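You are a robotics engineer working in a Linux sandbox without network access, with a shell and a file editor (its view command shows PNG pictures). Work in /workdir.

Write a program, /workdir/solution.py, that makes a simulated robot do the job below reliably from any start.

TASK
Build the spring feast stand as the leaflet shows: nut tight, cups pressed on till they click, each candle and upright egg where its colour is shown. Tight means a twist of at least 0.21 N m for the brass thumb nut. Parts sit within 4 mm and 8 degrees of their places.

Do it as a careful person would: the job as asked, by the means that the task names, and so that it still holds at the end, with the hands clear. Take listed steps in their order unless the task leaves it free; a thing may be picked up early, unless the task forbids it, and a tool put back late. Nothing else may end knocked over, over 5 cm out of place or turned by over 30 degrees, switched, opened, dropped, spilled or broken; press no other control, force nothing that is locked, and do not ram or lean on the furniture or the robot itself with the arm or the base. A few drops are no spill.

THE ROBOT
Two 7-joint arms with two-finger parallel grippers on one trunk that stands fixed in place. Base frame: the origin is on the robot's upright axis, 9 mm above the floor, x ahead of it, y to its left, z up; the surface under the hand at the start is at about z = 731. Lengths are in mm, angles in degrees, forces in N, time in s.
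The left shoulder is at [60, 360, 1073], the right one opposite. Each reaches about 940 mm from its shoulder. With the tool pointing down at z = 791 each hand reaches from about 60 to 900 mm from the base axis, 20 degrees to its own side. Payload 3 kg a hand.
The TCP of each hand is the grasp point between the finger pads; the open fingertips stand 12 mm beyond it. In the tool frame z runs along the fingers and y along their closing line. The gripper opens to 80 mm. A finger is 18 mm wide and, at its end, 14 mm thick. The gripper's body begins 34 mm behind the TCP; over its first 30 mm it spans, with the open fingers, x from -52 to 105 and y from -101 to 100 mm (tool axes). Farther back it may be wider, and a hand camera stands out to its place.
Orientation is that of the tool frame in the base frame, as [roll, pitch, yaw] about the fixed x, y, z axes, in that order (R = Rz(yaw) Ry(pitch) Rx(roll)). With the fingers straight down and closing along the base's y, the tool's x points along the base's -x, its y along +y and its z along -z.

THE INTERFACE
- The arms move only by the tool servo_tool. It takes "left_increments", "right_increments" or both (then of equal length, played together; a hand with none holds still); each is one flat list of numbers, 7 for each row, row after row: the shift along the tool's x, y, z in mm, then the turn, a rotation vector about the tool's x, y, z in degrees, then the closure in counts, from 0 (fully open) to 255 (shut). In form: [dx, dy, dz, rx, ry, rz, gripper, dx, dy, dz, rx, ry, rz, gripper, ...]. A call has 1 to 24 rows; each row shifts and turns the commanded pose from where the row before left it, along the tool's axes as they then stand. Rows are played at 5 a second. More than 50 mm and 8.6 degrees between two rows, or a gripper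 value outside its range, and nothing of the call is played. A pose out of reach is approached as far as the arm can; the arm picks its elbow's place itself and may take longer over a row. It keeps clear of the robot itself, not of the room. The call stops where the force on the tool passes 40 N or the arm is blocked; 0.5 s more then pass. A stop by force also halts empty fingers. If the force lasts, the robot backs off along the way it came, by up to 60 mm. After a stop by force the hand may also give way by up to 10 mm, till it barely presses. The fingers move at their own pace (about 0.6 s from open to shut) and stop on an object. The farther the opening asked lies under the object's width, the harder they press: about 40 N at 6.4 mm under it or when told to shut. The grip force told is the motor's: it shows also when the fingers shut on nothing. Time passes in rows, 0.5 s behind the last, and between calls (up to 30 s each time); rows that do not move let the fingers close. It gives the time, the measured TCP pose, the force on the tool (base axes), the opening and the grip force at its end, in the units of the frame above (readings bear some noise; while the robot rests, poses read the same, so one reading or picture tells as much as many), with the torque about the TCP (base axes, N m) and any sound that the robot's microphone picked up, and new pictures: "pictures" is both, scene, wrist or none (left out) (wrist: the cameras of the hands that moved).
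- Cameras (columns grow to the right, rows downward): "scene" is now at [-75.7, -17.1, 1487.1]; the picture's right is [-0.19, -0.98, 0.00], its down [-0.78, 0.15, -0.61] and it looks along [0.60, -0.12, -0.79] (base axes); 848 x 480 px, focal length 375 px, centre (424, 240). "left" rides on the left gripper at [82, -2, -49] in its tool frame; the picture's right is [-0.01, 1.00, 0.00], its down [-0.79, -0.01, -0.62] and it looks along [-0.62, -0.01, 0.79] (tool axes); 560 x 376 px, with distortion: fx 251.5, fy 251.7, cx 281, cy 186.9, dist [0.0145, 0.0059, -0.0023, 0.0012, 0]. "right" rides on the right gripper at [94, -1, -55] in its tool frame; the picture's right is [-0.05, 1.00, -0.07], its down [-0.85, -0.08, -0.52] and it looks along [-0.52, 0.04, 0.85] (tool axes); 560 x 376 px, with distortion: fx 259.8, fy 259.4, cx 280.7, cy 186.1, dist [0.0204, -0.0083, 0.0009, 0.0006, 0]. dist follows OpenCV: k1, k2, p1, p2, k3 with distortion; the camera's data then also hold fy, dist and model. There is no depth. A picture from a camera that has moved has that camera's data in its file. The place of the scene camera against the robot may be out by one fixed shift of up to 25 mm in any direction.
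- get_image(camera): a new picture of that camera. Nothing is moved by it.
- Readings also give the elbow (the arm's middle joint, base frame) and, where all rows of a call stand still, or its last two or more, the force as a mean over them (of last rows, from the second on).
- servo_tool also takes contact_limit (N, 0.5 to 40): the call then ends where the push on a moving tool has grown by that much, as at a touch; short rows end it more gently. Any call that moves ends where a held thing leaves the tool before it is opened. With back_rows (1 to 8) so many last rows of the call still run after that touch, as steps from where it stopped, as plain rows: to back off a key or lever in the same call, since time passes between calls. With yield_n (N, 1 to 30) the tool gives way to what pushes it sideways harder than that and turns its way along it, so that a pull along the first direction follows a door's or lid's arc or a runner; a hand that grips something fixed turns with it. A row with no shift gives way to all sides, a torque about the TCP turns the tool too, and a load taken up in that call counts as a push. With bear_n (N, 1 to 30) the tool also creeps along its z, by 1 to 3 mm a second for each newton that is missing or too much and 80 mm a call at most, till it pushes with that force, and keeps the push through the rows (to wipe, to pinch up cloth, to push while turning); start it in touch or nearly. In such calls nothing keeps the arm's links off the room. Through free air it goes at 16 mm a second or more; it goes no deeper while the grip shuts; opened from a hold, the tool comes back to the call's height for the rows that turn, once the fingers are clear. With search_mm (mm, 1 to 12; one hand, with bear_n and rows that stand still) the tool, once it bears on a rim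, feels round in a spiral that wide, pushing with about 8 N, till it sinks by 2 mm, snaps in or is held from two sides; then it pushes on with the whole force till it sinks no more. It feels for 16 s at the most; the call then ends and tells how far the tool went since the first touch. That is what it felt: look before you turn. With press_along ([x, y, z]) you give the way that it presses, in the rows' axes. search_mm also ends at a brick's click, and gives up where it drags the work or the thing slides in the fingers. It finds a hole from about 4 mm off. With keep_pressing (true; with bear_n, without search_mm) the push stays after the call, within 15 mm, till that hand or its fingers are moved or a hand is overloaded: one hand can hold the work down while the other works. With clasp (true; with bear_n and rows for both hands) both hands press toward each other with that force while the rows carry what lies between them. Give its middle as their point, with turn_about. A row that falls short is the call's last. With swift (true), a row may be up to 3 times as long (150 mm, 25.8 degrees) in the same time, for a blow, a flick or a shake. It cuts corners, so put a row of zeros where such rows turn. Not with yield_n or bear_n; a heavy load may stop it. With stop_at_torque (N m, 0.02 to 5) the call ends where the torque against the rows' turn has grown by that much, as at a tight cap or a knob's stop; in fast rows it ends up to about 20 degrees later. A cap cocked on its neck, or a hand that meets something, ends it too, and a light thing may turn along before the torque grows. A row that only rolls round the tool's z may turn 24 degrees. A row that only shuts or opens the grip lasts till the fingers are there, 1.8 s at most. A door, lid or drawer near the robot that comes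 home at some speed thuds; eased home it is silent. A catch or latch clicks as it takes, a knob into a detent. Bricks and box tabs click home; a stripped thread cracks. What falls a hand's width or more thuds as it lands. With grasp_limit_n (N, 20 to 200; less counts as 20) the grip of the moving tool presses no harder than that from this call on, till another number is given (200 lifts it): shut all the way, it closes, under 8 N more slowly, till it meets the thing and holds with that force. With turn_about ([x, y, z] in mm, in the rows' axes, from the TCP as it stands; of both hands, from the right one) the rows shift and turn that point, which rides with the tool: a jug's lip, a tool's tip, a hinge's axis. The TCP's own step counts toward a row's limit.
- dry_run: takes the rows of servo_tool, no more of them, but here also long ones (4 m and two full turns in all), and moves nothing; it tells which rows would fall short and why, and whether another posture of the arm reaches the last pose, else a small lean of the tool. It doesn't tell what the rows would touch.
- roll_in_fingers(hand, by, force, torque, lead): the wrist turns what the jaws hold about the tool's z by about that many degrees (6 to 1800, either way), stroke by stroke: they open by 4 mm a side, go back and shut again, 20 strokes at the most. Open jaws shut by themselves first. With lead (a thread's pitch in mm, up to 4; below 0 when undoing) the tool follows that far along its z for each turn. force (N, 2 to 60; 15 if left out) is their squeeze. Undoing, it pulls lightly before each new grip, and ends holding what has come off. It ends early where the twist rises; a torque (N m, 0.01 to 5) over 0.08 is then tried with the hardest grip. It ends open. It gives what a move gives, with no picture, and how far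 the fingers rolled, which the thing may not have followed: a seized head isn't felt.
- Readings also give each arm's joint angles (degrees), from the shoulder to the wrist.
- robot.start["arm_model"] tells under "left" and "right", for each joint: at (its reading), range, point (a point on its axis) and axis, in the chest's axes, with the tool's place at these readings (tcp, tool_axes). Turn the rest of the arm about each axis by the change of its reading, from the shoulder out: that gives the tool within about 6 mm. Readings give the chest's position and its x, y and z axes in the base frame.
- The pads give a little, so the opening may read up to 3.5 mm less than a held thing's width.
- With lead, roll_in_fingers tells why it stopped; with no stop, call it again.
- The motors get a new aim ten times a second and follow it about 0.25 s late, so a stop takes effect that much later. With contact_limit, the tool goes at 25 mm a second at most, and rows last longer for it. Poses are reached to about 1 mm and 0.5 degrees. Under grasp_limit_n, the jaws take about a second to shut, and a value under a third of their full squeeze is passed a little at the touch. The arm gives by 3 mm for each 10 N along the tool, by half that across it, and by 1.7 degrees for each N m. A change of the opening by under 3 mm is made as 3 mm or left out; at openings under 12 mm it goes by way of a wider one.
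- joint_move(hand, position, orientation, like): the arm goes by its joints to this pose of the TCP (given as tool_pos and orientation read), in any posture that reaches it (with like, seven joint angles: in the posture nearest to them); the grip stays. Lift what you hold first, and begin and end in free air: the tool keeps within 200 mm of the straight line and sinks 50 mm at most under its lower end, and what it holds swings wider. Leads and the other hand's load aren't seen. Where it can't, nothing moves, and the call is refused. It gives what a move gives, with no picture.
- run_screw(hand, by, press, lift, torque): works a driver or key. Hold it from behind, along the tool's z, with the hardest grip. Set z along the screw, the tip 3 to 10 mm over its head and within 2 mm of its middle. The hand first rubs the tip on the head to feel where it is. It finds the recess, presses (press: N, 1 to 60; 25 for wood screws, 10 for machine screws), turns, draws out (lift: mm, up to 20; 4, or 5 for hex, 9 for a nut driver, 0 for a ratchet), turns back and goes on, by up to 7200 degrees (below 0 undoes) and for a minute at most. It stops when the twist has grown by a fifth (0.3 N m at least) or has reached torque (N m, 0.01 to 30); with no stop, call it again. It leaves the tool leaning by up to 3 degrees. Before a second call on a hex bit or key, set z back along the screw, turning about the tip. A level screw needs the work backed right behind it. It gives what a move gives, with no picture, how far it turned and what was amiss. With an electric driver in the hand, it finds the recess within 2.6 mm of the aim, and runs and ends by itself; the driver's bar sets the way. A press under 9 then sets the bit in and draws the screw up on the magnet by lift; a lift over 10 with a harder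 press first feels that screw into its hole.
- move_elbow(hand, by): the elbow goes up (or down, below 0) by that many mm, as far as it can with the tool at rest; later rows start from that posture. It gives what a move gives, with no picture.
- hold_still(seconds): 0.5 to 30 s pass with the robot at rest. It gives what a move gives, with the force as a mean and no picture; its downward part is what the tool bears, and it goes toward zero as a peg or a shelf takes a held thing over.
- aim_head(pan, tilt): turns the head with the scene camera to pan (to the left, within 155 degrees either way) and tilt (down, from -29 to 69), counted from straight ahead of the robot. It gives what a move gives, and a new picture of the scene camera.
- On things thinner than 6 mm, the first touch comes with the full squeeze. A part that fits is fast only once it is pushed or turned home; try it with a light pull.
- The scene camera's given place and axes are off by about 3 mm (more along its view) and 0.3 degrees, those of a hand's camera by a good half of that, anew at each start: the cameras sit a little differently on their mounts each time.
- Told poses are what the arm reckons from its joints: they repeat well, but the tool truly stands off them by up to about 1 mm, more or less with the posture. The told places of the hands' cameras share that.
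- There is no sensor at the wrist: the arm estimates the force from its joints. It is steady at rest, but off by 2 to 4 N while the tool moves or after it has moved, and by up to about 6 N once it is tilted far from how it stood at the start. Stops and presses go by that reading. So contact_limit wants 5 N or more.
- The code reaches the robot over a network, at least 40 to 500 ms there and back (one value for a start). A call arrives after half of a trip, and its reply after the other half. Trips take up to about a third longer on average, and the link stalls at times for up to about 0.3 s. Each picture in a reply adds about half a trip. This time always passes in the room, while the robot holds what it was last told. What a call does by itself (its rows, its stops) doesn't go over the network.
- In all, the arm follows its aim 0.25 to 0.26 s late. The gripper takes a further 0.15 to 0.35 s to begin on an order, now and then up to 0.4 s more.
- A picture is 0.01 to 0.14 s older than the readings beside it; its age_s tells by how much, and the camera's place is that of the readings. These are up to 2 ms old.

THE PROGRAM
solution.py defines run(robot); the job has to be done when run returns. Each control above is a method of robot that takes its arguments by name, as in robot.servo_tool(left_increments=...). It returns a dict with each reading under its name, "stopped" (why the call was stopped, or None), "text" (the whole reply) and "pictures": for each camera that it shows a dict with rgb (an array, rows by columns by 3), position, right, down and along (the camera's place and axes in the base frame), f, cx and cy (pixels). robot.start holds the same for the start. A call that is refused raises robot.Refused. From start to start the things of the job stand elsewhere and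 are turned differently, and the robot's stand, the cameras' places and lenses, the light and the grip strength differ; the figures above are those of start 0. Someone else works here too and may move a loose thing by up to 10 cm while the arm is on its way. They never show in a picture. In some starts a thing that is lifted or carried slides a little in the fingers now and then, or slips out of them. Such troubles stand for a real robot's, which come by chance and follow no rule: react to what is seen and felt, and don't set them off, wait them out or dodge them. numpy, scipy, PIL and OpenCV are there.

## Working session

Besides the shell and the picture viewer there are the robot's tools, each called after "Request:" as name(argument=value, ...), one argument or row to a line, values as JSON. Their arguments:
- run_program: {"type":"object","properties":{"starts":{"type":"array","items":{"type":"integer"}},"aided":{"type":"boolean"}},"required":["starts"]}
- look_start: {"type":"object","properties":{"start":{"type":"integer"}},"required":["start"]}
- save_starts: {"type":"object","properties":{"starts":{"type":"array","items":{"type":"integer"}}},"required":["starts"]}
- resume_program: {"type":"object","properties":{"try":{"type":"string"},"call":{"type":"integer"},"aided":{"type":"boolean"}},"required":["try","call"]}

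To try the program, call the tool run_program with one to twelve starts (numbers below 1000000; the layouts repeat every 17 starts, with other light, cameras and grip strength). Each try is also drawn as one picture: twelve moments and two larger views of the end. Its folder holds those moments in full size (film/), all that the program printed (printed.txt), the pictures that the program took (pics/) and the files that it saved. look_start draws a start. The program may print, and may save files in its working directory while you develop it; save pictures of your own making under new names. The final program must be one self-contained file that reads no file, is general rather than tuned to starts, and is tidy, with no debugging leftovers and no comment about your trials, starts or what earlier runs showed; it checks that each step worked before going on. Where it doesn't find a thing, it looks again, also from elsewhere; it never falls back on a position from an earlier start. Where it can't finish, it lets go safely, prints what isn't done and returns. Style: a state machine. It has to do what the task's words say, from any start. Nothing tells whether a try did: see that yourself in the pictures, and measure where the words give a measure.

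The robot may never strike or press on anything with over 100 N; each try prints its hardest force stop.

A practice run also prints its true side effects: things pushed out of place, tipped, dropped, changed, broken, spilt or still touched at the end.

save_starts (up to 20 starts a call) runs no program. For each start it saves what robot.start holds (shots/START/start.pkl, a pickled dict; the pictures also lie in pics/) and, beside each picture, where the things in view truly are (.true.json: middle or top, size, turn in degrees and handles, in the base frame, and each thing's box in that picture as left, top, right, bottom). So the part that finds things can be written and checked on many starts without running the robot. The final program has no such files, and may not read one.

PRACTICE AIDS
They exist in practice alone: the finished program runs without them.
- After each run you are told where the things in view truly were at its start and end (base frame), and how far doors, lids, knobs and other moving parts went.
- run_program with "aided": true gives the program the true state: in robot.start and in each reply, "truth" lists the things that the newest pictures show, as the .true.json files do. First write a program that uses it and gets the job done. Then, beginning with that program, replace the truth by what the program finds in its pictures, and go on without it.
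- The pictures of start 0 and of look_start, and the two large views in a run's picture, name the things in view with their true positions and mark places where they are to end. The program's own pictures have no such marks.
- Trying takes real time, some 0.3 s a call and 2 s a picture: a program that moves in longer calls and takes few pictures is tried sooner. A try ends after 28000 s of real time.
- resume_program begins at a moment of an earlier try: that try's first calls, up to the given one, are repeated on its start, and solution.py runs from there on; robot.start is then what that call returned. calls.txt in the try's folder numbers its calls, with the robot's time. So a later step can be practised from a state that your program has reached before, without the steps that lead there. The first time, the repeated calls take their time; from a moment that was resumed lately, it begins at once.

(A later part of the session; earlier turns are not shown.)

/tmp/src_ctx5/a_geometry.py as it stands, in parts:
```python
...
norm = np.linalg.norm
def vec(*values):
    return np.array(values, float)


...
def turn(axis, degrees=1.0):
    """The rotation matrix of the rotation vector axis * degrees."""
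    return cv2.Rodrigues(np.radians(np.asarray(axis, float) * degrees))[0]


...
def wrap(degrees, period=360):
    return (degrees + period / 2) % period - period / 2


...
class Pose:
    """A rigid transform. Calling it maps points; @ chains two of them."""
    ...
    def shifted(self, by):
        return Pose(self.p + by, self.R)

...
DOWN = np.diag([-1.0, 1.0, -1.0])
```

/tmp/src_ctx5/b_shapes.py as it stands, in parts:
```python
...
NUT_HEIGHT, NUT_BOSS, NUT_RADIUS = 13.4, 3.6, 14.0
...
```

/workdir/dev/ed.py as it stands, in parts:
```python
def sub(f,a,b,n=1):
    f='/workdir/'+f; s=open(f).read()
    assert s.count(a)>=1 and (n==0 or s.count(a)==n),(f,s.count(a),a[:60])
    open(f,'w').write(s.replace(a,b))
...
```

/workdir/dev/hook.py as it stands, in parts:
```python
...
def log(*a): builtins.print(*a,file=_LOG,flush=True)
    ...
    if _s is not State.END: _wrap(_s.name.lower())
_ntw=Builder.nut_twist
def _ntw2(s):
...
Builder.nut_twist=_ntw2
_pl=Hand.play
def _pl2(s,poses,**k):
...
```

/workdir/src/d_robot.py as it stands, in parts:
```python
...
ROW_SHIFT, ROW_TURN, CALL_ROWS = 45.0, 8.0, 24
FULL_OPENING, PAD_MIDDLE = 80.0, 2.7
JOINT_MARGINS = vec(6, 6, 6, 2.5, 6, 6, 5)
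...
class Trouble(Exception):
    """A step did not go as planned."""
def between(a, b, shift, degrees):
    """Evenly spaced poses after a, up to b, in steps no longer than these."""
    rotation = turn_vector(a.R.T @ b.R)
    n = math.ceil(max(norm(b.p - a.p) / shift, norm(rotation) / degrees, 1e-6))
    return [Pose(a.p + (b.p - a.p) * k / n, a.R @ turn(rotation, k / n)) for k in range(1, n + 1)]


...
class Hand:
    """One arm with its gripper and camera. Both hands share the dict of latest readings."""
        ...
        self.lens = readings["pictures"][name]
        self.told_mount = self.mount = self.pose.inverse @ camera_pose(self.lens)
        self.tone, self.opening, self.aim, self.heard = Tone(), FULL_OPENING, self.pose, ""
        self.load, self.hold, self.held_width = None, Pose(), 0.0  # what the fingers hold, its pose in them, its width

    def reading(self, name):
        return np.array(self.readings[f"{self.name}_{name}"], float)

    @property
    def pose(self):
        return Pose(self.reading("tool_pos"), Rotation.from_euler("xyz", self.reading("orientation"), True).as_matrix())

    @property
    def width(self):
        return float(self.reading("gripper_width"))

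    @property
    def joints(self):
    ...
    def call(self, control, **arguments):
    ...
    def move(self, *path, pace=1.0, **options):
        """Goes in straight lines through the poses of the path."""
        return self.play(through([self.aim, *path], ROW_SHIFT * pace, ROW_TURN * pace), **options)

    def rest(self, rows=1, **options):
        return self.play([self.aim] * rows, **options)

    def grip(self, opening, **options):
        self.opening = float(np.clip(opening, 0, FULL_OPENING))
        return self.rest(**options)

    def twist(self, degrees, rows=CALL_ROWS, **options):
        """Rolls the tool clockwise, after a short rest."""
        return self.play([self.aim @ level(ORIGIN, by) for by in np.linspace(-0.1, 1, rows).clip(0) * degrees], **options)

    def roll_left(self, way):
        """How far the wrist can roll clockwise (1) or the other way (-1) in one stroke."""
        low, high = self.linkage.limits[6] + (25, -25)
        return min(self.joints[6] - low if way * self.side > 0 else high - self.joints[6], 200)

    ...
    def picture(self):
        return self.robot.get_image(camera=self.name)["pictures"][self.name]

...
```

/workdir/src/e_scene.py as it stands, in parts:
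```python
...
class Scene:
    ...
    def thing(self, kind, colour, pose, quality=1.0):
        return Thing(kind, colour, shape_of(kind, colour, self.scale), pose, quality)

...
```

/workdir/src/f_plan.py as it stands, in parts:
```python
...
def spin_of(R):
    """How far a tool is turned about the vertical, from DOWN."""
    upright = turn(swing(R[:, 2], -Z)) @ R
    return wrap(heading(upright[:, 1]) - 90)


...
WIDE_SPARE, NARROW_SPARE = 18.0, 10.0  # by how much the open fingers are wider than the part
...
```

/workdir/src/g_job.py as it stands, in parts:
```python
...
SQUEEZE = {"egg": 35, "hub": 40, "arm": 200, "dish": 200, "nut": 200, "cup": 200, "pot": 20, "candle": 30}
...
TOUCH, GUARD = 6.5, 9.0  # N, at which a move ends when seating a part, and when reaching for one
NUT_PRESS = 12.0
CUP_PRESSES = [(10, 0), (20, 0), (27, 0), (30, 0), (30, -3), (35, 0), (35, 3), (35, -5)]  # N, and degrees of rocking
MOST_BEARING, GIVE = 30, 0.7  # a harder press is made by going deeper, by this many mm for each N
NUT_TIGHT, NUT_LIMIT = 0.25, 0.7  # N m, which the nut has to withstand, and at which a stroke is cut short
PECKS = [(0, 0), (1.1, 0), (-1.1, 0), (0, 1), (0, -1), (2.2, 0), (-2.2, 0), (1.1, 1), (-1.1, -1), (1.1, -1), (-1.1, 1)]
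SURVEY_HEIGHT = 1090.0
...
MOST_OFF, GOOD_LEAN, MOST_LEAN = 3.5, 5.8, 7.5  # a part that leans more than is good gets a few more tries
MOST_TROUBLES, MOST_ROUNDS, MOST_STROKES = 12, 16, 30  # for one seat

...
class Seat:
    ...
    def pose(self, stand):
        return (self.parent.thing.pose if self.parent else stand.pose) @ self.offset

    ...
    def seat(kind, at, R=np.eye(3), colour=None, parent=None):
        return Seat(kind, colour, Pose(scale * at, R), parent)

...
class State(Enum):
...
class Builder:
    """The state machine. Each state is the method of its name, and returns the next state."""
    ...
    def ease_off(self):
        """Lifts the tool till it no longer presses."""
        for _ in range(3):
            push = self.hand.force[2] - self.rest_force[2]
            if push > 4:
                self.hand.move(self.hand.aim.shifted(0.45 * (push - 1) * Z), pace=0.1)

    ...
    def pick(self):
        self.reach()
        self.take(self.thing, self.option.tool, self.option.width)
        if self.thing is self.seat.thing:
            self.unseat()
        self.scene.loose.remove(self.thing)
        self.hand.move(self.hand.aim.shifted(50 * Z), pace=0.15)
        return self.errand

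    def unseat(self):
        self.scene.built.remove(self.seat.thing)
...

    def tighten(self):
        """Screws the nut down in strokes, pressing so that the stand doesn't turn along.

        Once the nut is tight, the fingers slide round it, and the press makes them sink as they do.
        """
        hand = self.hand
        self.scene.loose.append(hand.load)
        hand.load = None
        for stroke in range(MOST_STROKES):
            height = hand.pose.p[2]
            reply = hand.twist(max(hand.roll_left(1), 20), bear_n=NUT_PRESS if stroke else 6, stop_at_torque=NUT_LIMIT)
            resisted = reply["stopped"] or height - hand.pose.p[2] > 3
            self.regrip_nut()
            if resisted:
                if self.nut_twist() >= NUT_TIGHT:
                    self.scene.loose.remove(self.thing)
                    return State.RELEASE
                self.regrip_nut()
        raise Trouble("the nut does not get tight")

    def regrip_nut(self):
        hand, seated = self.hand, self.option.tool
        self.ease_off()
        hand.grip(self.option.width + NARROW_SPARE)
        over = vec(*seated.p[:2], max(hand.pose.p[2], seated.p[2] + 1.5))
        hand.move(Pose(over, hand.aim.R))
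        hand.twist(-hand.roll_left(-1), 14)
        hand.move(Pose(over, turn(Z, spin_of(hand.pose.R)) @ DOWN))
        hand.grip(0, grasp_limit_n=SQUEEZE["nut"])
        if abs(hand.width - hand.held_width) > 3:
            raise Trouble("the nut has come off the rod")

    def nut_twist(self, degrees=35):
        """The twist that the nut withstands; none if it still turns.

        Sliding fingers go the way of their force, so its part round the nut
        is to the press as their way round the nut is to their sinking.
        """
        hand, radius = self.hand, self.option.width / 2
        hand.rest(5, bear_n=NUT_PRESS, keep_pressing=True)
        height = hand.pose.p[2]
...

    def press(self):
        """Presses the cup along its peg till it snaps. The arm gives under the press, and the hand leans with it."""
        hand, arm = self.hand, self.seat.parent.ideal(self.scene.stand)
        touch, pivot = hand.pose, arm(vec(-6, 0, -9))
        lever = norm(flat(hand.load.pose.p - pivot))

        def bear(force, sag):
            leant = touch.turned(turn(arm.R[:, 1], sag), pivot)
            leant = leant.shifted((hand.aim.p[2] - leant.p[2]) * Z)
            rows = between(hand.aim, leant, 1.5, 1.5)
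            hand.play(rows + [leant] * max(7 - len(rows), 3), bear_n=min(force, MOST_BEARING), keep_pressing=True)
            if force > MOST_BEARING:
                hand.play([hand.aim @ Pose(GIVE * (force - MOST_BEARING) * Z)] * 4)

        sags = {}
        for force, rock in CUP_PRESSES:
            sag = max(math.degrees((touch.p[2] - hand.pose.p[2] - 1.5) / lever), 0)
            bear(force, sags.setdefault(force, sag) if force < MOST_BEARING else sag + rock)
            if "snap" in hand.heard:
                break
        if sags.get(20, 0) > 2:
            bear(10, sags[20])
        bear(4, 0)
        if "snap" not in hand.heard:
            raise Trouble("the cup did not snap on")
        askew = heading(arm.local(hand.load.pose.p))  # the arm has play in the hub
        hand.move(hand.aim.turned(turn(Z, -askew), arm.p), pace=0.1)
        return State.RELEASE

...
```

```bash
cd /workdir && cp -r src /tmp/src_ctx6 && cat > /tmp/e1.py <<'EOF'
exec(open('/workdir/dev/ed.py').read())
between('src/g_job.py','    def tighten(self):','    def press(self):','''    def tighten(self):
        """Screws the nut down till it gets no lower though the hardest grip goes on turning, sliding round it."""
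        hand, nut, height = self.hand, self.hand.load, self.scene.scale * NUT_HEIGHT
        seated = self.seat.pose(self.scene.stand)(height * Z)
        top = vec(*seated[:2], nut.pose.p[2] + height)
        self.scene.loose.append(nut)
        hand.load = None
        for batch in range(NUT_BATCHES):
            for stroke in range(NUT_STROKES):
                if batch or stroke:
                    self.regrip_nut(top - stroke * NUT_PITCH / 2 * Z)
                hand.twist(max(hand.roll_left(1), 20), bear_n=NUT_PRESS if batch or stroke else TOUCH)
                self.ease_off()
                hand.grip(hand.held_width + NARROW_SPARE)
            before, top[2] = top[2], self.feel_nut(top)
            nut.pose = Pose(top - height * Z)
            if batch and before - top[2] < NUT_STROKES * NUT_PITCH / 4:
                break
        if top[2] - seated[2] > 2.5:
            raise Trouble("the nut does not go down")
        self.scene.loose.remove(nut)
        return State.RELEASE

    def regrip_nut(self, top):
        """Rolls the open fingers back, and shuts them on the nut that has its top here."""
        hand = self.hand
        hand.move(Pose([*top[:2], max(hand.aim.p[2], top[2] + 2)], hand.aim.R))
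        hand.twist(-hand.roll_left(-1), 14)
        hand.move(Pose(top + 2 * Z, turn(Z, spin_of(hand.pose.R)) @ DOWN), pace=0.15)
        hand.grip(0, grasp_limit_n=SQUEEZE["nut"])
        if abs(hand.width - hand.held_width) > 3:
            raise Trouble("the nut has come off the rod")

    def feel_nut(self, top):
        """The height of the nut's top, felt with the fingertips on both sides of the rod."""
        hand = self.hand
        hand.move(Pose(top + (FINGERTIP + 3) * Z, turn(Z, spin_of(hand.pose.R)) @ DOWN), pace=0.15)
        hand.grip(NUT_RADIUS)
        hand.rest(10, bear_n=NUT_PRESS)
        height = hand.pose.p[2] - FINGERTIP
        self.ease_off()
        hand.move(hand.aim.shifted(3 * Z))
        hand.grip(hand.held_width + NARROW_SPARE)
        return height

''')
sub('src/g_job.py','NUT_PRESS = 12.0\n','''NUT_PRESS = 12.0  # N, which keeps the light stand from turning along with the nut
NUT_PITCH, NUT_STROKES, NUT_BATCHES = 1.25, 3, 9  # its height is felt after each batch of so many half turns
''')
sub('src/g_job.py','NUT_TIGHT, NUT_LIMIT = 0.25, 0.7  # N m, which the nut has to withstand, and at which a stroke is cut short\n','')
sub('src/g_job.py','MOST_TROUBLES, MOST_ROUNDS, MOST_STROKES = 12, 16, 30','MOST_TROUBLES, MOST_ROUNDS = 12, 16')
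sub('src/d_robot.py','FULL_OPENING, PAD_MIDDLE = 80.0, 2.7','FULL_OPENING, PAD_MIDDLE, FINGERTIP = 80.0, 2.7, 12.0')
between('dev/hook.py','_ntw=Builder.nut_twist','_pl=Hand.play','''_ntw=Builder.feel_nut
def _nuttruth(s):
    s.hand.picture(); T=_TR['now']; n=[x for x in T if 'thumb' in x['name']]; t=[x for x in T if 'stand' in x['name']]
    return 'nut yaw %d z %s stand yaw %d at %s'%(wrap(n[0]['yaw']-t[0]['yaw']),n[0]['centre'][2],t[0]['yaw'],t[0]['centre']) if n and t else ''
def _ntw2(s,top):
    r=_ntw(s,top); log('  twist top %.2f over seat %.2f'%(r,r-s.seat.pose(s.scene.stand)(s.scene.scale*NUT_HEIGHT*Z)[2]),_nuttruth(s) if globals().get('NUTT') else ''); return r
Builder.feel_nut=_ntw2
''')
EOF
python3 /tmp/e1.py
cat > /tmp/x1.py <<'EOF'
NUTT=1
def PREP(B):
    try: B.robot.aim_head(pan=150,tilt=0)
    except Exception as e: log('nohead',e)
def STOP(s,n):
    if n!='release': return n=='recover'
    h=s.hand; top=s.thing.pose(s.scene.scale*NUT_HEIGHT*Z)
    for tq in (0.22,0.26,0.32):
        s.regrip_nut(top); log('grip',h.reading('gripper_force'))
        r=h.call('roll_in_fingers',hand=h.name,by=20,force=30,torque=tq,lead=1.25); log('ROLL',tq,r['text'][:300].replace('\n','|'),_nuttruth(s)); h.opening=h.width
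    return True
EOF
./mk "RESUME='/workdir/runs/028_start36/state0303_tighten.pkl'
$(cat /tmp/x1.py)"; head -3 runs/028_start36/log.txt; head -3 runs/028_start45/log.txt;  grep -h twist runs/028_start{33,36,45}/log.txt | head
```

```text
   #1 r aim_h 0 pan=150 tilt=0 (528.1 -284.5 992.3) F(0 -0 0) M 0.0 w 79.9 j3 4 j7 9 
SURVEY  #1 t2
   #2 l servo 3 (478.3 78.7 1090.0) F(2 -1 -0) M 0.01 w 79.9 j3 5 j7 33 
   #1 r aim_h 0 pan=150 tilt=0 (663.9 -175.8 1012.2) F(-0 -0 -0) M 0.0 w 79.9 j3 5 j7 18 
SURVEY  #1 t2
   #2 l servo 3 (578.6 352.1 1090.5) F(-0 -1 1) M -0.12 w 79.9 j3 -0 j7 1 
  twist 0.00 grip 30.7
  twist 0.00 grip 31.3
  twist 0.00 grip 26.5
  twist 0.00 grip 26.0
  twist 0.25 grip 26.5
  twist 0.00 grip 26.0
  twist 0.25 grip 25.9
  twist 0.00 grip 26.3
  twist 0.00 grip 28.9
  twist 0.00 grip 29.0
```

Request:
resume_program(
  try="028_start36",
  call=303,
  aided=true,
)

```text
start 36: the program ran to its end; ended at 956 s after 127 calls; force stops 0; side effects: the hand isn't clear of kh arm3; picture: runs/029_start36/film.png
truly, at the start (base frame, mm): copper feast stand middle [519.0, -10.0, 795.0], turned -90.0 degrees; walnut hub block middle [417.0, 282.0, 749.0], turned -161.0 degrees; copper top dish middle [446.0, 374.0, 753.0], turned 61.0 degrees; ribboned wheat pot middle [799.0, 404.0, 758.0], turned -86.0 degrees; brass candle arm middle [644.0, 215.0, 753.0], turned 22.0 degrees; red feast candle middle [568.0, -370.0, 781.0], turned -32.0 degrees; red wooden egg middle [637.0, -487.0, 756.0], turned -126.0 degrees; brass candle arm middle [488.0, 222.0, 753.0], turned -39.0 degrees; blue feast candle middle [581.0, -300.0, 781.0], turned -168.0 degrees; blue wooden egg middle [510.0, -277.0, 767.0], turned 132.0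 degrees; brass candle arm middle [614.0, 477.0, 744.0], turned 1.0 degrees; green feast candle middle [600.0, -415.0, 781.0], turned 44.0 degrees; green wooden egg middle [497.0, -342.0, 767.0], turned 172.0 degrees; brass candle arm middle [531.0, 185.0, 753.0], turned 171.0 degrees; yellow feast candle middle [615.0, -230.0, 781.0], turned -90.0 degrees; yellow wooden egg middle [472.0, -219.0, 765.0], turned -143.0 degrees
truly, at the end (base frame, mm): copper feast stand middle [520.0, -9.0, 795.0], turned -90.0 degrees; walnut hub block middle [521.0, -9.0, 824.0], turned -91.0 degrees; copper top dish middle [520.0, -10.0, 847.0], turned 72.0 degrees; red feast candle middle [569.0, -370.0, 781.0], turned -32.0 degrees; brass candle arm middle [520.0, -67.0, 832.0], turned -91.0 degrees; blue feast candle middle [581.0, -299.0, 781.0], turned -168.0 degrees; blue wooden egg middle [461.0, 51.0, 763.0], turned 169.0 degrees; brass candle arm middle [463.0, -8.0, 832.0], turned 179.0 degrees; green feast candle middle [600.0, -415.0, 781.0], turned 44.0 degrees; green wooden egg middle [460.0, -69.0, 763.0], turned 154.0 degrees; yellow feast candle middle [615.0, -230.0, 781.0], turned -90.0 degrees; yellow wooden egg middle [580.0, -69.0, 763.0], turned -96.0 degrees; brass thumb nut middle [520.0, -9.0, 854.0], turned 90.0 degrees; brass candle cup middle [648.0, -207.0, 754.0], turned 152.0 degrees; brass candle cup middle [417.0, -363.0, 754.0], turned -13.0 degrees; feast stand leaflet middle [819.0, 3.0, 863.0], turned -89.0 degrees
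Not done: nut, cup, cup, cup, cup, pot,
```

```bash
cd /workdir && grep -E "twist|ROLL|^grip|roll_|!!|Trace" runs/029_start36/log.txt | cut -c1-520; grep -E "servo 24|servo 10" runs/029_start36/log.txt | cut -c1-100
```

```text
  twist top 866.10 over seat 4.56 nut yaw 103 z 859.0 stand yaw -90 at [522.0, -10.0, 795.0]
  twist top 863.90 over seat 2.36 nut yaw -136 z 857.0 stand yaw -90 at [522.0, -10.0, 795.0]
  twist top 861.80 over seat 0.26 nut yaw -15 z 855.0 stand yaw -90 at [521.0, -10.0, 795.0]
  twist top 861.40 over seat -0.14 nut yaw -180 z 854.0 stand yaw -90 at [521.0, -10.0, 795.0]
grip 25.5
   #417 l roll_ 0 by=20 force=30 torque=0.22 lead=1.25 (520.0 -9.7 863.8) F(1 -1 1) M 0.11 w 41.2 j3 14 j7 30 {'stopped': 'the twist at the wrist rose to the torque asked fo', 'fingers rolled': '2.0', 'strokes': '2'}
ROLL 0.22 time_s: 916.4|left_tool_pos: [520.0, -9.7, 863.8]|left_orientation: [179.9, 0.1, 164.6]|left_wrist_force: [0.8, -1.1, 0.7]|left_mean force: [0.74, -1.02, 0.72]|left_moment: [0.04, 0.15, 0.11]|left_gripper_width: 41.2|left_gripper_force: 0.1|left_joint angles: [25.4, 24.9, 13.5, 118.6, -9.4, 37.5, 29 nut yaw -180 z 854.0 stand yaw -90 at [521.0, -10.0, 795.0]
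grip 25.9
   #423 l roll_ 0 by=20 force=30 torque=0.26 lead=1.25 (519.7 -10.3 863.8) F(-1 -0 0) M 0.17 w 41.2 j3 3 j7 85 {'stopped': 'the twist at the wrist rose to the torque asked fo', 'fingers rolled': '2.0', 'strokes': '2'}
ROLL 0.26 time_s: 936.1|left_tool_pos: [519.7, -10.3, 863.8]|left_orientation: [179.8, 0.3, -136.0]|left_wrist_force: [-0.9, -0.2, 0.0]|left_mean force: [-0.97, -0.21, -0.05]|left_moment: [-0.14, -0.05, 0.17]|left_gripper_width: 41.2|left_gripper_force: 0.0|left_joint angles: [36.1, 24.3, 2.9, 118.6, -2.5, 37 nut yaw -180 z 854.0 stand yaw -90 at [521.0, -9.0, 795.0]
grip 26.0
   #429 l roll_ 0 by=20 force=30 torque=0.32 lead=1.25 (519.1 -10.7 864.0) F(0 -0 -0) M -0.01 w 41.2 j3 3 j7 82 {'stopped': 'the twist at the wrist rose to the torque asked fo', 'fingers rolled': '1.0', 'strokes': '2'}
ROLL 0.32 time_s: 955.8|left_tool_pos: [519.1, -10.7, 864.0]|left_orientation: [-180.0, 0.0, -138.1]|left_wrist_force: [0.3, -0.1, -0.4]|left_mean force: [0.23, -0.22, -0.4]|left_moment: [-0.04, 0.08, -0.01]|left_gripper_width: 41.2|left_gripper_force: 0.1|left_joint angles: [35.6, 24.2, 3.3, 118.8, -2.3, 37. nut yaw -180 z 854.0 stand yaw -90 at [520.0, -9.0, 795.0]
!! Not done: nut, cup, cup, cup, cup, pot, blue candle, green candle, yellow candle, red candle
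   #305 l servo 24 bear_n=6.5 (519.2 -9.6 873.5) F(-3 2 6) M 0.03 w 25.9 j3 12 j7 -168 
   #312 l servo 24 bear_n=12.0 (518.9 -9.3 869.1) F(-10 3 12) M 0.04 w 26.7 j3 19 j7 -165 
   #319 l servo 24 bear_n=12.0 (520.0 -9.6 867.1) F(-5 3 12) M 0.16 w 26.2 j3 25 j7 -161 
   #324 l servo 10 bear_n=12.0 (520.5 -9.8 878.1) F(-3 2 12) M 0.11 w 14.0 j3 26 j7 -162 
   #333 l servo 24 bear_n=12.0 (523.0 -11.1 865.9) F(4 -2 11) M 0.15 w 26.7 j3 32 j7 -158 
   #340 l servo 24 bear_n=12.0 (522.0 -10.5 864.4) F(1 -0 11) M 0.08 w 26.5 j3 36 j7 -156 
   #347 l servo 24 bear_n=12.0 (522.9 -11.0 865.6) F(4 -2 10) M 0.08 w 26.2 j3 40 j7 -154 
   #352 l servo 10 bear_n=12.0 (517.8 -8.4 875.9) F(-5 3 13) M -0.06 w 14.0 j3 41 j7 -155 
   #361 l servo 24 bear_n=12.0 (522.6 -10.7 864.5) F(6 1 12) M -0.08 w 26.7 j3 43 j7 -152 
   #368 l servo 24 bear_n=12.0 (521.4 -10.4 862.6) F(2 0 13) M -0.06 w 26.0 j3 44 j7 -151 
   #375 l servo 24 bear_n=12.0 (522.0 -10.6 862.1) F(5 -2 10) M 0.14 w 26.5 j3 45 j7 -151 
   #380 l servo 10 bear_n=12.0 (518.0 -9.3 873.8) F(-2 3 12) M 0.08 w 14.0 j3 46 j7 -151 
   #389 l servo 24 bear_n=12.0 (520.3 -10.2 861.5) F(-2 4 13) M 0.2 w 26.9 j3 47 j7 -150 
   #396 l servo 24 bear_n=12.0 (520.8 -10.4 859.6) F(-1 1 14) M 0.32 w 27.0 j3 46 j7 -149 
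   #403 l servo 24 bear_n=12.0 (519.9 -9.4 861.1) F(-2 2 10) M 0.19 w 26.9 j3 47 j7 -150 
   #408 l servo 10 bear_n=12.0 (519.8 -10.0 873.4) F(-3 3 13) M 0.06 w 13.7 j3 48 j7 -151 
```

```bash
cd /workdir && cat > /tmp/e1.py <<'EOF'
exec(open('/workdir/dev/ed.py').read())
between('src/g_job.py','    def tighten(self):','    def regrip_nut(self','''    def tighten(self):
        """Screws the nut down till it gets no lower and the hardest grip slides round it; then tries its twist."""
        hand, nut, height = self.hand, self.hand.load, self.scene.scale * NUT_HEIGHT
        seated = self.seat.pose(self.scene.stand)(height * Z)
        top, stalls = vec(*seated[:2], nut.pose.p[2] + height), 0
        self.scene.loose.append(nut)
        hand.load = None
        for batch in range(NUT_BATCHES):
            for stroke in range(NUT_STROKES):
                if batch or stroke:
                    self.regrip_nut(top - stroke * NUT_PITCH / 2 * Z * (top[2] > seated[2] + 1))
                hand.twist(max(hand.roll_left(1), 20), bear_n=NUT_PRESS if batch or stroke else TOUCH)
                self.ease_off()
                hand.grip(hand.held_width + NARROW_SPARE)
            before, top[2] = top[2], self.feel_nut(top)
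            nut.pose = Pose(top - height * Z)
            if batch and before - top[2] < NUT_STROKES * NUT_PITCH / 4:
                if top[2] > seated[2] + 2.5:
                    break
                stalls += 1
                self.regrip_nut(top)
                if hand.meets_twist(NUT_TWIST, NUT_PITCH) or stalls > 1:  # unpressed, the stand may give before that twist
                    self.scene.loose.remove(nut)
                    return State.RELEASE
        raise Trouble("the nut does not go down")

''')
sub('src/g_job.py','NUT_PRESS = 12.0  # N, which keeps the light stand from turning along with the nut\n','NUT_TWIST, NUT_PRESS = 0.26, 12.0  # N m that the nut has to stand, and N that keep the light stand from turning along\n')
sub('src/d_robot.py','''    @property
    def crooked(self):''','''    def meets_twist(self, torque, pitch):
        """Whether what the fingers hold stands this clockwise twist. They end open."""
        stopped = ""
        with suppress(self.robot.Refused):
            stopped = self.call("roll_in_fingers", hand=self.name, by=10, force=30, torque=torque, lead=pitch)["stopped"]
            self.opening = self.width
        return "twist" in str(stopped)

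    @property
    def crooked(self):''')
sub('src/g_job.py','''        self.scene.loose.remove(self.thing)
        self.hand.move(self.hand.aim.shifted(50 * Z), pace=0.15)
''','''        self.scene.loose.remove(self.thing)
        if self.thing.kind == "nut" and norm(self.thing.pose.p - self.seat.pose(self.scene.stand).p) < 6:
            return State.TIGHTEN  # it has taken the thread already
        self.hand.move(self.hand.aim.shifted(50 * Z), pace=0.15)
''')
EOF
python3 /tmp/e1.py; ./mk ""; cat src/e_scene.py
```

```text
# ---------------------------------------------------------------- the room


@dataclass(eq=False)
class Thing:
    kind: str
    colour: str
    shape: Shape
    pose: Pose
    quality: float = 1.0  # how well it fits the pictures, from 0 to 1
    evidence: float = 0.0  # grows with that and with the length of the edges that it explains

    def __iter__(self):
        return iter((self.shape, self.pose))

    def __str__(self):
        return f"{self.colour} {self.kind}" if self.colour else self.kind

    @property
    def centre(self):
        return self.pose(self.shape.centre)

    def share_in(self, other):
        return other.shape.contains(other.pose.local(self.pose(self.shape.core))).mean()

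    @property
    def rest(self):
        """The number of the way of resting that is nearest to its pose."""
        ways = [Pose(R=turn(rest)) for rest, _ in RESTS[self.kind]]
        return int(np.argmin([angle(way.R[2], self.pose.R[2]) if self.kind == "arm" else abs(way.tilt - self.pose.tilt)
                              for way in ways]))


def find_stand(views):
    """The fit of the stand, turned as its white star tells."""
    grid = np.mgrid[150:950:6.0, -550:550:6.0, 745:746]
    spots = grid.reshape(3, -1).T
    copper = np.float32(consensus(views, "copper", spots)).reshape(grid.shape[1:3])
    disc = np.float32(cv2.getStructuringElement(cv2.MORPH_ELLIPSE, (41, 41)))
    fit = Fit(Pose(spots[cv2.filter2D(copper, -1, disc).argmax()] - 8 * Z), 0.0, 0)
    yaws = np.arange(0, 360, 2.0)
    for reaches in ((16, 10, 6), (8, 5, 3, 2, 2)):
        ring = fit.pose.p + fit.scale * circle(STAR_CIRCLE, TRAY_FLOOR, len(yaws)) * (-1, -1, 1)
        white = consensus(views, "white", ring)
        yaw = yaws[np.argmax(sum(np.roll(white, k) for k in range(-3, 4)))]
        fit = fit_shape(shape_of("stand"), level(fit.pose.p, yaw), views, (), (20, 20, 20, 0.01, 0.01, 5), reaches,
                        stretch=0.05)
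    return fit


def find_table(views, stand):
    """A frame along the table's edges, and where they lie in it: the low and the high x and y."""
    cell = 4.0
    grid = np.mgrid[-450:800:cell, -900:900:cell, 0:1]
    spots = grid.reshape(3, -1).T
    slope, count = np.zeros((len(spots), 2)), np.zeros((len(spots), 1))
    for view in views:
        seen = view.sees(stand.p + spots)[:, None]
        grey = np.log(sample(view.rgb, view.project(stand.p + spots)).mean(1) + 10).reshape(grid.shape[1:3])
        slope += seen * np.reshape(np.gradient(grey), (2, -1)).T.clip(-0.04, 0.04)
        count += seen
    slope /= np.maximum(count, 1)

    def edges(yaw):
        R = turn(Z, yaw)[:2, :2]
        places, rises = spots[:, :2] @ R, slope @ R
        for axis, first, last in ((0, -320, -130), (1, -850, -500), (0, 450, 750), (1, 500, 850)):
            along = np.abs(places[:, 1 - axis] - 150 * axis) < (600, 320)[axis]
            strip = along & (places[:, axis] > first) & (places[:, axis] < last)
            bins = ((places[strip, axis] - first) / cell).astype(int)
            step = np.convolve(np.bincount(bins, -np.sign(last) * rises[strip, axis]), np.ones(3), "same")
            yield step.max(), first + cell * (step.argmax() + 0.5)

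    best = max(np.arange(-15, 15.1, 0.5), key=lambda yaw: sum(strength for strength, _ in edges(yaw)))
    return level(stand.p, best), np.reshape([place for _, place in edges(best)], (2, 2))


PAGE_LEAN, PLAN_RADIUS, PLAN_UP_PAGE = 28.5, 34.0, 46.0
BOARD_THICKNESS = 8.0


def leaflet_shape():
    """The sheet and its prop, in the frame of the picture that shows the stand from above."""
    page = rectangle(-340, 88, -PLAN_UP_PAGE, 258, 1)
    back = vec(0, math.sin(math.radians(PAGE_LEAN)), -math.cos(math.radians(PAGE_LEAN)))
    return Shape([Solid(np.vstack([page, page[:2] + 230 * back]), "white")], spacing=10.0)


def find_leaflet(views, stand, table):
    """The frame of the leaflet's picture from above (y up the page), and how well it matches."""
    cell = 3.0
    grid = np.mgrid[-150:330:cell, 0:105:cell, 0:1]
    spots = grid.reshape(3, -1).T
    coarse = np.mgrid[-190:190:6.0, 30:240:6.0, 0:1].reshape(3, -1).T
    inks = []
    for view in views:  # the print is the only fine pattern of colour above the table
        chroma = np.ptp(view.rgb, axis=2) / (view.rgb.max(2) + 40)
        detail = (cv2.GaussianBlur(chroma, (0, 0), 1.2) - cv2.GaussianBlur(chroma, (0, 0), 5)).clip(-0.05, 0.05)
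        detail[cv2.dilate(view.silhouette([stand]) | view.covered, np.ones((9, 9))) > 0] = 0
        inks.append(np.pad(10 * detail[1:-1, 1:-1], 1))

    def page(yaw, distance):
        return table @ Pose(distance * X, turn(Z, yaw - 90) @ turn(X, 90 - PAGE_LEAN))

    def disagreement(plane):
        ink = np.array([sample(image, view.project(page(*plane)(coarse))) for view, image in zip(views, inks)])
        return np.sum(ink ** 2) - np.sum(ink.sum(0) ** 2)

    guess = vec(*min(itertools.product(range(-33, 34, 3), range(130, 350, 7)), key=disagreement))
    sheet = page(*minimize(disagreement, guess, method="Nelder-Mead", tol=0.05,
                           options={"initial_simplex": guess + 2 * np.eye(3, 2)}).x)
    paper = np.float32(consensus(views, "white", sheet(spots), [stand])).reshape(grid.shape[1:3])
    radius = cell * norm(np.mgrid[-15:16, -15:16], axis=0)
    inner, outer = radius < PLAN_RADIUS - 2, np.abs(radius - PLAN_RADIUS - 7) < 4
    match = cv2.filter2D(paper, -1, outer / outer.sum() - inner / inner.sum()).ravel()
    match *= np.abs(spots[:, 1] - PLAN_UP_PAGE) < 12
    best = np.argmax(match + spots[:, 0] / 1500)  # it is the last picture of the bottom row
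    return sheet @ Pose(spots[best]), match[best]


def read_colours(view, leaflet, places):
    """The colours that the picture from above shows at four places of the stand, or None if unclear."""
    disc = Shape([lathe([(PLAN_RADIUS, -0.1), (PLAN_RADIUS, 0)], "copper", 48)])
    fit = fit_shape(disc, leaflet.pose, [view], (), (4, 4, 4, 1, 1, 0.01), frame=leaflet.pose)
    tints, likeness = unit(vec(*(TINTS[colour] for colour in COLOURS))), []
    for place in places:
        dot = fit.pose(circle(1.2, 0, 8, turn(Z, 90) @ flat(place) * PLAN_RADIUS / TRAY_RADIUS))
        likeness.append(tints @ unit(sample(view.rgb, view.project(dot)).mean(0)))
    ranked = sorted((np.trace(vec(*likeness)[:, order]), order) for order in itertools.permutations(range(4)))
    clear = fit.support > 0.6 and ranked[-1][0] > max(3.6, ranked[-2][0] + 0.04)
    return [COLOURS[k] for k in ranked[-1][1]] if clear else None


def find_fittings(views, table, others):
    """Points on the wooden boards and on their holders, which show by their dark holes."""
    grid = np.mgrid[-230:330:3.0, -660:660:3.0, BOARD_THICKNESS:BOARD_THICKNESS + 1]
    spots = table(grid.reshape(3, -1).T)
    wood = np.uint8(consensus(views, "wood", spots, others) > 0.5).reshape(grid.shape[1:3])
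    wood = cv2.morphologyEx(wood, cv2.MORPH_OPEN, np.ones((7, 7)))
    for outline in cv2.findContours(wood, cv2.RETR_EXTERNAL, cv2.CHAIN_APPROX_SIMPLE)[0]:
        cv2.fillConvexPoly(wood, cv2.convexHull(outline), 1)
    on_board = cv2.dilate(wood, np.ones((3, 3))).ravel() > 0
    dark = np.zeros(wood.shape, np.float32)
    dark.ravel()[on_board] = consensus(views, "dark", spots[on_board] + 16 * Z, others)
    parts = cKDTree(np.vstack([pose(shape.cloud)[:, :2] for shape, pose in others]))
    dark.ravel()[parts.query(spots[:, :2], distance_upper_bound=10)[0] < 10] = 0
    holes = (dark > 0.25) & (dark == cv2.dilate(dark, np.ones((15, 15))))
    holder = lathe([(14, 0), (14, 19)], "wood", 12).surface(5.0)
    return np.vstack([thin(spots[on_board], 5.0), *(hole + holder for hole in spots[holes.ravel()])])


# ---------------------------------------------------------------- loose things

PARTS = [("hub", None, 1), ("arm", None, 4), ("dish", None, 1), ("nut", None, 1), ("cup", None, 4), ("pot", None, 1),
         *((kind, colour, 1) for kind in ("egg", "candle") for colour in COLOURS)]
# The ways in which a part can rest, as rotation vectors, each with the period of its look in yaw.
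RESTS = {
    "egg": [(ORIGIN, 0), (90 * Y, 360)],
    "candle": [(ORIGIN, 0), (90 * Y, 360)],
    "pot": [(ORIGIN, 0), (90 * Y, 360)],
    "cup": [(ORIGIN, 0), (49 * Y, 360), (115 * Y, 360), (180 * Y, 0)],
    "nut": [(ORIGIN, 0), (90 * Y, 360), (180 * Y, 0)],
    "hub": [(ORIGIN, 90), (90 * Y, 180)],
    "dish": [(ORIGIN, 0)],
    "arm": [(6 * Y, 360), (85 * X, 360), (-85 * X, 360)],
}
ALIKE = {"brass": ("brass", "yellow"), "red": ("red", "copper"), "copper": ("copper", "red", "brass"),
         "walnut": ("walnut", "copper", "red", "brass"), "green": ("green",), "blue": ("blue",)}
GOOD_ENOUGH = 0.35


def colour_match(shape, points, views, weights):
    """The share of the shape's colours at the points (last axis but one), over the weighted views."""
    total = count = 0
    for view, weight in zip(views, weights):
        uv = view.project(points)
        seen = weight * (view.inside(uv) & (sample(view.covered, uv) == 0))
        total += np.sum(seen * np.max([sample(view.likeness(c), uv) for c in shape.colours], axis=0), axis=-1)
        count += np.sum(seen, axis=-1)
    return total / np.maximum(count, 10)


def best_views(views, point, radius, others, most=4):
    """The views that show the most of a ball."""
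    ball = point + np.vstack([circle(radius, 0, 8), circle(radius / 2, radius / 2, 4)])
    worth = [view.sees(ball, others).mean() ** 2 * view.zoom(point) for view in views]
    return [views[k] for k in np.argsort(worth)[::-1][:most] if worth[k] > max(0.3 * max(worth), 0.05)]


def refit(thing, views, others, **options):
    """The thing as fitted anew to the views, judged by its edges and its colour."""
    fit = fit_shape(thing.shape, thing.pose, views, others, **options)
    core = fit.pose(thing.shape.core)
    match = colour_match(thing.shape, core, views, [view.sees(core, others) for view in views])
    quality = fit.support * float(ramp(match, 0.1, 0.65) * ramp(fit.length, 20, 60))
    return replace(thing, pose=fit.pose, quality=quality, evidence=quality ** 2 * fit.length)


def resting(shape, R, foot):
    """The pose in which the shape, turned by R, stands over this point."""
    return Pose(foot - flat(R @ shape.centre) - (shape.vertices @ R[2]).min() * Z, R)


def likely_poses(shape, rest, period, spot, views, z):
    """Resting poses near the spot that the colours speak for."""
    reach = 0.6 * shape.radius + 6
    offsets = np.mgrid[-reach:reach:13j, -reach:reach:13j, 0:1].reshape(3, -1).T
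    scored = []
    for yaw in np.arange(0, max(period, 1), 10):
        R = turn(Z, yaw) @ turn(rest)
        places = resting(shape, R, flat(spot) + z * Z).p + offsets
        match = colour_match(shape, places[:, None] + shape.core[:30] @ R.T, views, np.ones(len(views)))
        scored.append((match.max(), yaw, Pose(places[match > 0.97 * match.max() - 1e-9].mean(0), R)))
    scored.sort(reverse=True)
    chosen = {}
    for match, yaw, pose in scored:
        if match > max(0.3, 0.75 * scored[0][0]) and all(abs(wrap(yaw - other, period)) > 15 + period / 40 for other in chosen):
            chosen[yaw] = pose
    return list(chosen.values())


def propped(thing):
    """The thing in all the slanted poses that it might have if it leans on something."""
    for tilt, yaw in itertools.product((18, 40, 65), range(0, 360, 45)):
        R = turn(turn(Z, yaw)[:, 0], tilt) @ (thing.pose.R if thing.kind in ("arm", "hub") else np.eye(3))
        yield replace(thing, pose=Pose(thing.centre - R @ thing.shape.centre, R))


class Scene:
    """What is known of the table and of the things on it."""

    def __init__(self, views):
        fit = find_stand(views)
        self.scale = fit.scale
        self.stand = self.thing("stand", None, fit.pose, fit.support)
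        self.table, self.bounds = find_table(views, fit.pose)
        self.leaflet = Thing("leaflet", None, leaflet_shape(), *find_leaflet(views, self.stand, self.table))
        self.loose, self.built, self.fittings = [], [], np.zeros((0, 3))

    def thing(self, kind, colour, pose, quality=1.0):
        return Thing(kind, colour, shape_of(kind, colour, self.scale), pose, quality)

    @property
    def z(self):
        return self.table.p[2]

    def things(self, *but):
        return [t for t in (self.stand, self.leaflet, *self.built, *self.loose) if t not in but]

    def room(self, points, front=0.0):
        """How far inside the table's outline the points are, with the front edge moved out by that much."""
        xy = self.table.local(points)[..., :2]
        return np.minimum(xy - self.bounds[0] + (front, 0), self.bounds[1] - xy).min(-1)

    def rescale(self, pose, factor):
        self.scale *= factor
        self.stand.pose, self.table.p[2] = pose, pose.p[2]
        for thing in (self.stand, *self.loose):
            thing.shape = shape_of(thing.kind, thing.colour, self.scale)

    def move_stand(self, pose):
        move, self.stand.pose = pose @ self.stand.pose.inverse, pose
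        for thing in self.built:
            thing.pose = move @ thing.pose

    def track_stand(self, views):
        """Follows the stand, which is light and may have been shifted. Tells whether it was seen."""
        stand, eggs = self.stand, [thing for thing in self.built if thing.kind == "egg"]
        for reaches in ((8, 5, 3, 2), (40, 25, 15, 8, 5, 3, 2)):
            fit = fit_shape(stand.shape, stand.pose, views, self.things(stand, *eggs), (5, 5, 0.01, 0.001, 0.001, 1),
                            reaches, riders=eggs)
            if fit.support > 0.4:
                self.move_stand(fit.pose)
                return True
        return False

    def floor(self, point):
        """The height of what a thing at this point would come to rest on: the mounted dish, or the table."""
        for dish in (thing for thing in self.built if thing.kind == "dish"):
            if norm(flat(point - dish.pose.p)) < DISH_RADIUS and point[2] > dish.pose.p[2]:
                return dish.pose.p[2] + DISH_FLOOR
        return self.z

    def guesses(self, colour, pixel, floor, view, views, usual):
        """Parts of the colour that may lie at the pixel, resting in the usual way or in the others."""
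        for kind, tint, _ in PARTS:
            shape = shape_of(kind, tint, self.scale)
            if colour in shape.colours or (colour, tint) == ("brass", "yellow"):
                for rest, period in RESTS[kind][:1] if usual else RESTS[kind][1:]:
                    spot = view.on_level(pixel, floor + 4 + 0.6 * np.ptp(shape.vertices @ turn(rest)[2]))
                    for pose in likely_poses(shape, rest, period, spot, views, floor + 4):
                        yield self.thing(kind, tint, pose)

    def settle(self, thing, views, others, reaches=(6, 4, 3, 2)):
        """Fits a loose thing; where it could not be resting, it counts for nothing."""
        tip = 10 if thing.kind == "arm" or thing.pose.tilt > 10 else 2
        thing = refit(thing, views, others, slack=(10, 10, 3, tip, tip, 20), reaches=reaches)
        if thing.kind != "arm" and thing.pose.tilt < (12 if thing.kind in ("egg", "candle") else 4) and len(reaches) > 2:
            upright = replace(thing, pose=thing.pose.turned(turn(swing(thing.pose.R[:, 2], Z)), thing.centre))
            thing = refit(upright, views, others, slack=(3, 3, 1, 0.001, 0.001, 3), reaches=(2,))
        foot = thing.pose(thing.shape.vertices)[:, 2].min() - self.floor(thing.centre)
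        printed = self.leaflet.shape.contains(self.leaflet.pose.local(thing.centre), 4)
        mounted = any(other.kind == thing.kind and norm(other.centre - thing.centre) < 15 for other in self.built)
        possible = -7 < foot < 20 and self.room(thing.centre) > 0 and not printed and not mounted
        return thing if possible else replace(thing, quality=0.0, evidence=0.0)

    def identify(self, colour, blob, view, views):
        """The part that best explains a patch of colour in the view, or None."""
        def cover(thing):
            return cv2.dilate(view.silhouette([thing]), np.ones((3, 3)))[blob[:, 1], blob[:, 0]].mean()

        def worth(thing):
            return thing.evidence * cover(thing) * (1.3 if thing.pose.tilt < (30 if thing.kind == "arm" else 10) else 1)

        pixel, others, best = np.median(blob, axis=0), self.things(), []
        floor = self.floor(view.on_level(pixel, self.z + ROD_TOP))
        views = best_views(views, view.on_level(pixel, floor + 28), 25, others)
        for how in ("usual", "unusual", "propped") if views else ():
            if how != "propped":
                guesses = self.guesses(colour, pixel, floor, view, views, how == "usual")
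            else:
                guesses = [guess for thing in best if thing.evidence > 10 for guess in propped(thing)]
            rough = [self.settle(guess, views[:2], others, (9, 4)) for guess in guesses]
            best += [self.settle(thing, views, others) for thing in sorted(rough, key=worth)[-4:]]
            best = sorted(best, key=worth)[-1:]
            if best and best[0].quality > 0.65 and cover(best[0]) > 0.9:
                break
        return best[0] if best and cover(best[0]) > 0.3 else None

    def detect(self, views, colours=ALIKE):
        """Adds the parts that the views show besides the known ones. Of two in the same place, the likelier stays."""
        for colour, alike in colours.items():
            masks = [view.silhouette(self.things(), alike) | view.covered for view in views]
            blobs = [(blob, view) for view, mask in zip(views, masks) for blob in view.blobs(colour, mask)]
            new = []
            for blob, view in sorted(blobs, key=lambda item: -len(item[0])):
                blob = blob[cv2.dilate(view.silhouette(new), np.ones((7, 7)))[blob[:, 1], blob[:, 0]] == 0]
                if len(blob) < 25:
                    continue
                spot = view.on_level(np.median(blob, axis=0), self.z + 28)
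                if (len(blob) < 120 * view.zoom(spot) ** 2 or self.room(spot) < -10
                        or not view.sees(spot[None], [self.leaflet])[0]):
                    continue
                thing = self.identify(colour, blob, view, views)
                if thing and thing.quality > GOOD_ENOUGH:
                    new.append(thing)
                    self.loose.append(thing)
        solid = sorted((thing for thing in self.loose if thing.kind != "dish"), key=lambda thing: thing.quality)
        for weak, strong in itertools.combinations(solid, 2):
            if weak in self.loose and max(weak.share_in(strong), strong.share_in(weak)) > 0.2:
                self.loose.remove(weak)

    def named(self, name):
        """The loose things of this colour and kind, the likeliest first."""
        return sorted((thing for thing in self.loose if str(thing) == str(name)), key=lambda thing: -thing.quality)

    def review(self, views, sought):
        """Brings the loose things up to date with fresh views."""
        for thing in list(self.loose):
            others, core = self.things(thing), thing.pose(thing.shape.core)
            showing = [view for view in views if view.zoom(thing.centre) > 0.6 and view.sees(core, others).mean() > 0.7]
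            if showing:
                fresh = self.settle(thing, showing, others)
                if len(showing) > 1 and fresh.quality > 0.65 and fresh.pose.tilt < 30:
                    thing.pose, thing.quality = fresh.pose, fresh.quality
                elif len(showing) > 1 or fresh.quality < 0.25:
                    self.loose.remove(thing)
        self.detect(views)
        if sought.colour == "red" and not self.named(sought):
            self.detect(views, {"red": ("red",)})  # it may lie on the copper tray
```

```bash
cd /workdir && grep -vE "^   #|posture" runs/028_start35/log.txt | awk '/^CHOOSE arm/{c++} c>=3' | cut -c1-170 | head -120
```

```text
CHOOSE arm #206 t580
LOCATE arm #206 t581
PLAN arm #210 t587
  = arm (696.1 351.4 747.5) tilt 7.3 q 0.81 err(0.1 1.4 -0.5) tilt 7/6 dyaw -0 | ALIGN cost 17 lean 7 spin -90
PICK arm #210 t587
  fit39 r45 [213] d (-0.4 -0.3 -0.5) rot (-0.7 0.2 0.3) sup 0.97 len 427
ALIGN arm #217 t599
  hold arm ref 216 q 0.93 0.94 prior err(0.5 0.0 -0.2) tilt 0/1 dyaw -0
  fit40 r131 [219, 221] d (0.2 -0.6 -0.0) rot (-0.0 -0.0 -0.2) sup 0.57 len 2898
  fit41 r36 [219, 221] d (1.4 -1.0 0.0) rot (-0.0 0.0 2.0) sup 0.54 len 927
INSERT arm #222 t610
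!! insert (arm): the part does not go into its seat
RECOVER arm #256 t669
ALIGN arm #257 t673
  hold arm ref 216 q 0.93 0.92 prior err(0.1 0.5 0.2) tilt 0/0 dyaw -0
  fit42 r131 [259, 261] d (0.1 0.3 -0.0) rot (-0.0 -0.0 0.0) sup 0.66 len 2860
  fit43 r36 [259, 261] d (0.3 0.0 0.0) rot (-0.0 -0.0 0.5) sup 0.47 len 933
INSERT arm #262 t681
RELEASE arm #265 t691
VERIFY arm #267 t694
  fit44 r131 [268] d (-0.2 -0.3 -0.0) rot (0.0 0.0 0.2) sup 0.65 len 1376
  sight arm fit45 True q0.88 off (0.5 0.4 -1.1) ideal (0.5 0.4 -1.1) tilt 1.5 err(-1.1 1.0 0.4) tilt 1/2 dyaw -0
CHOOSE arm #268 t695
LOCATE arm #268 t695
!! locate (arm): the part is not where it was
RECOVER arm #273 t706
CHOOSE arm #274 t708
LOCATE arm #274 t708
!! locate (arm): the part is not where it was
RECOVER arm #282 t726
CHOOSE arm #283 t729
LOCATE arm #283 t729
!! locate (arm): the part is not where it was
RECOVER arm #288 t741
CHOOSE arm #290 t747
SEARCH arm #290 t747
CHOOSE arm #310 t809
LOCATE arm #310 t809
PLAN arm #314 t824
  = arm (448.7 -10.0 753.1) tilt 84.3 q 0.37 err(28.7 -38.0 -78.9) tilt 84/2 dyaw 25 | None cost 125 lean 36 spin 80
PUSH arm #314 t839
  fit46 r45 [317] d (-0.1 0.9 -0.1) rot (-0.1 0.1 -0.5) sup 0.15 len 61
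!! push (arm): the part is not where it was
RECOVER arm #317 t852
CHOOSE arm #319 t855
LOCATE arm #319 t855
PLAN arm #325 t873
  = arm (448.7 -10.0 753.1) tilt 84.3 q 0.37 err(28.7 -38.0 -78.9) tilt 84/2 dyaw 25 | None cost 123 lean 36 spin 80
PUSH arm #325 t889
  fit47 r45 [328] d (-0.5 0.6 -0.1) rot (-0.1 0.1 -0.5) sup 0.06 len 58
!! push (arm): the part is not where it was
RECOVER arm #328 t901
CHOOSE arm #330 t905
LOCATE arm #330 t905
!! locate (arm): the part is not where it was
RECOVER arm #336 t918
CHOOSE arm #338 t923
LOCATE arm #338 t923
PLAN arm #342 t935
  = arm (448.7 -10.0 753.1) tilt 84.3 q 0.37 err(28.7 -38.0 -78.9) tilt 84/2 dyaw 25 | None cost 161 lean 36 spin 80
PUSH arm #342 t953
  fit48 r45 [345] d (-0.3 1.5 -0.2) rot (-0.2 0.3 -1.0) sup 0.12 len 61
!! push (arm): the part is not where it was
RECOVER arm #345 t967
CHOOSE arm #347 t971
LOCATE arm #347 t971
PLAN arm #353 t987
  = arm (448.7 -10.0 753.1) tilt 84.3 q 0.37 err(28.7 -38.0 -78.9) tilt 84/2 dyaw 25 | None cost 147 lean 36 spin 80
PUSH arm #353 t999
  fit49 r45 [356] d (-0.7 1.1 -0.1) rot (-0.0 0.2 -0.9) sup 0.11 len 57
!! push (arm): the part is not where it was
RECOVER arm #356 t1010
CHOOSE arm #358 t1014
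LOCATE arm #358 t1014
PLAN arm #368 t1043
  = arm (448.7 -10.0 753.1) tilt 84.3 q 0.37 err(28.7 -38.0 -78.9) tilt 84/2 dyaw 25 | None cost 161 lean 36 spin 80
PUSH arm #368 t1056
  fit50 r45 [371] d (-1.0 0.5 -0.0) rot (-0.0 0.1 -0.7) sup 0.11 len 61
!! push (arm): the part is not where it was
RECOVER arm #371 t1068
CHOOSE arm #379 t1091
LOCATE arm #379 t1091
PLAN arm #383 t1102
  = arm (448.7 -10.0 753.1) tilt 84.3 q 0.37 err(28.7 -38.0 -78.9) tilt 84/2 dyaw 25 | None cost 115 lean 36 spin 80
PUSH arm #383 t1113
  fit51 r45 [386] d (-0.9 0.3 -0.0) rot (-0.0 0.1 -0.6) sup 0.10 len 58
!! push (arm): the part is not where it was
RECOVER arm #386 t1126
CHOOSE arm #388 t1130
LOCATE arm #388 t1130
!! locate (arm): the part is not where it was
RECOVER arm #394 t1146
CHOOSE arm #395 t1150
LOCATE arm #395 t1150
PLAN arm #399 t1161
  = arm (448.7 -10.0 753.1) tilt 84.3 q 0.37 err(28.7 -38.0 -78.9) tilt 84/2 dyaw 25 | None cost 125 lean 36 spin 80
PUSH arm #399 t1173
  fit52 r45 [402] d (-1.0 0.1 -0.0) rot (-0.0 0.0 -0.5) sup 0.07 len 58
!! push (arm): the part is not where it was
RECOVER arm #402 t1187
CHOOSE arm #406 t1198
LOCATE arm #406 t1198
!! locate (arm): the part is not where it was
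FINISH arm #410 t1203
!! Not done: arm, dish, nut, cup, cup, cup, cup, pot, blue candle, green candle, yellow candle, red candle
```

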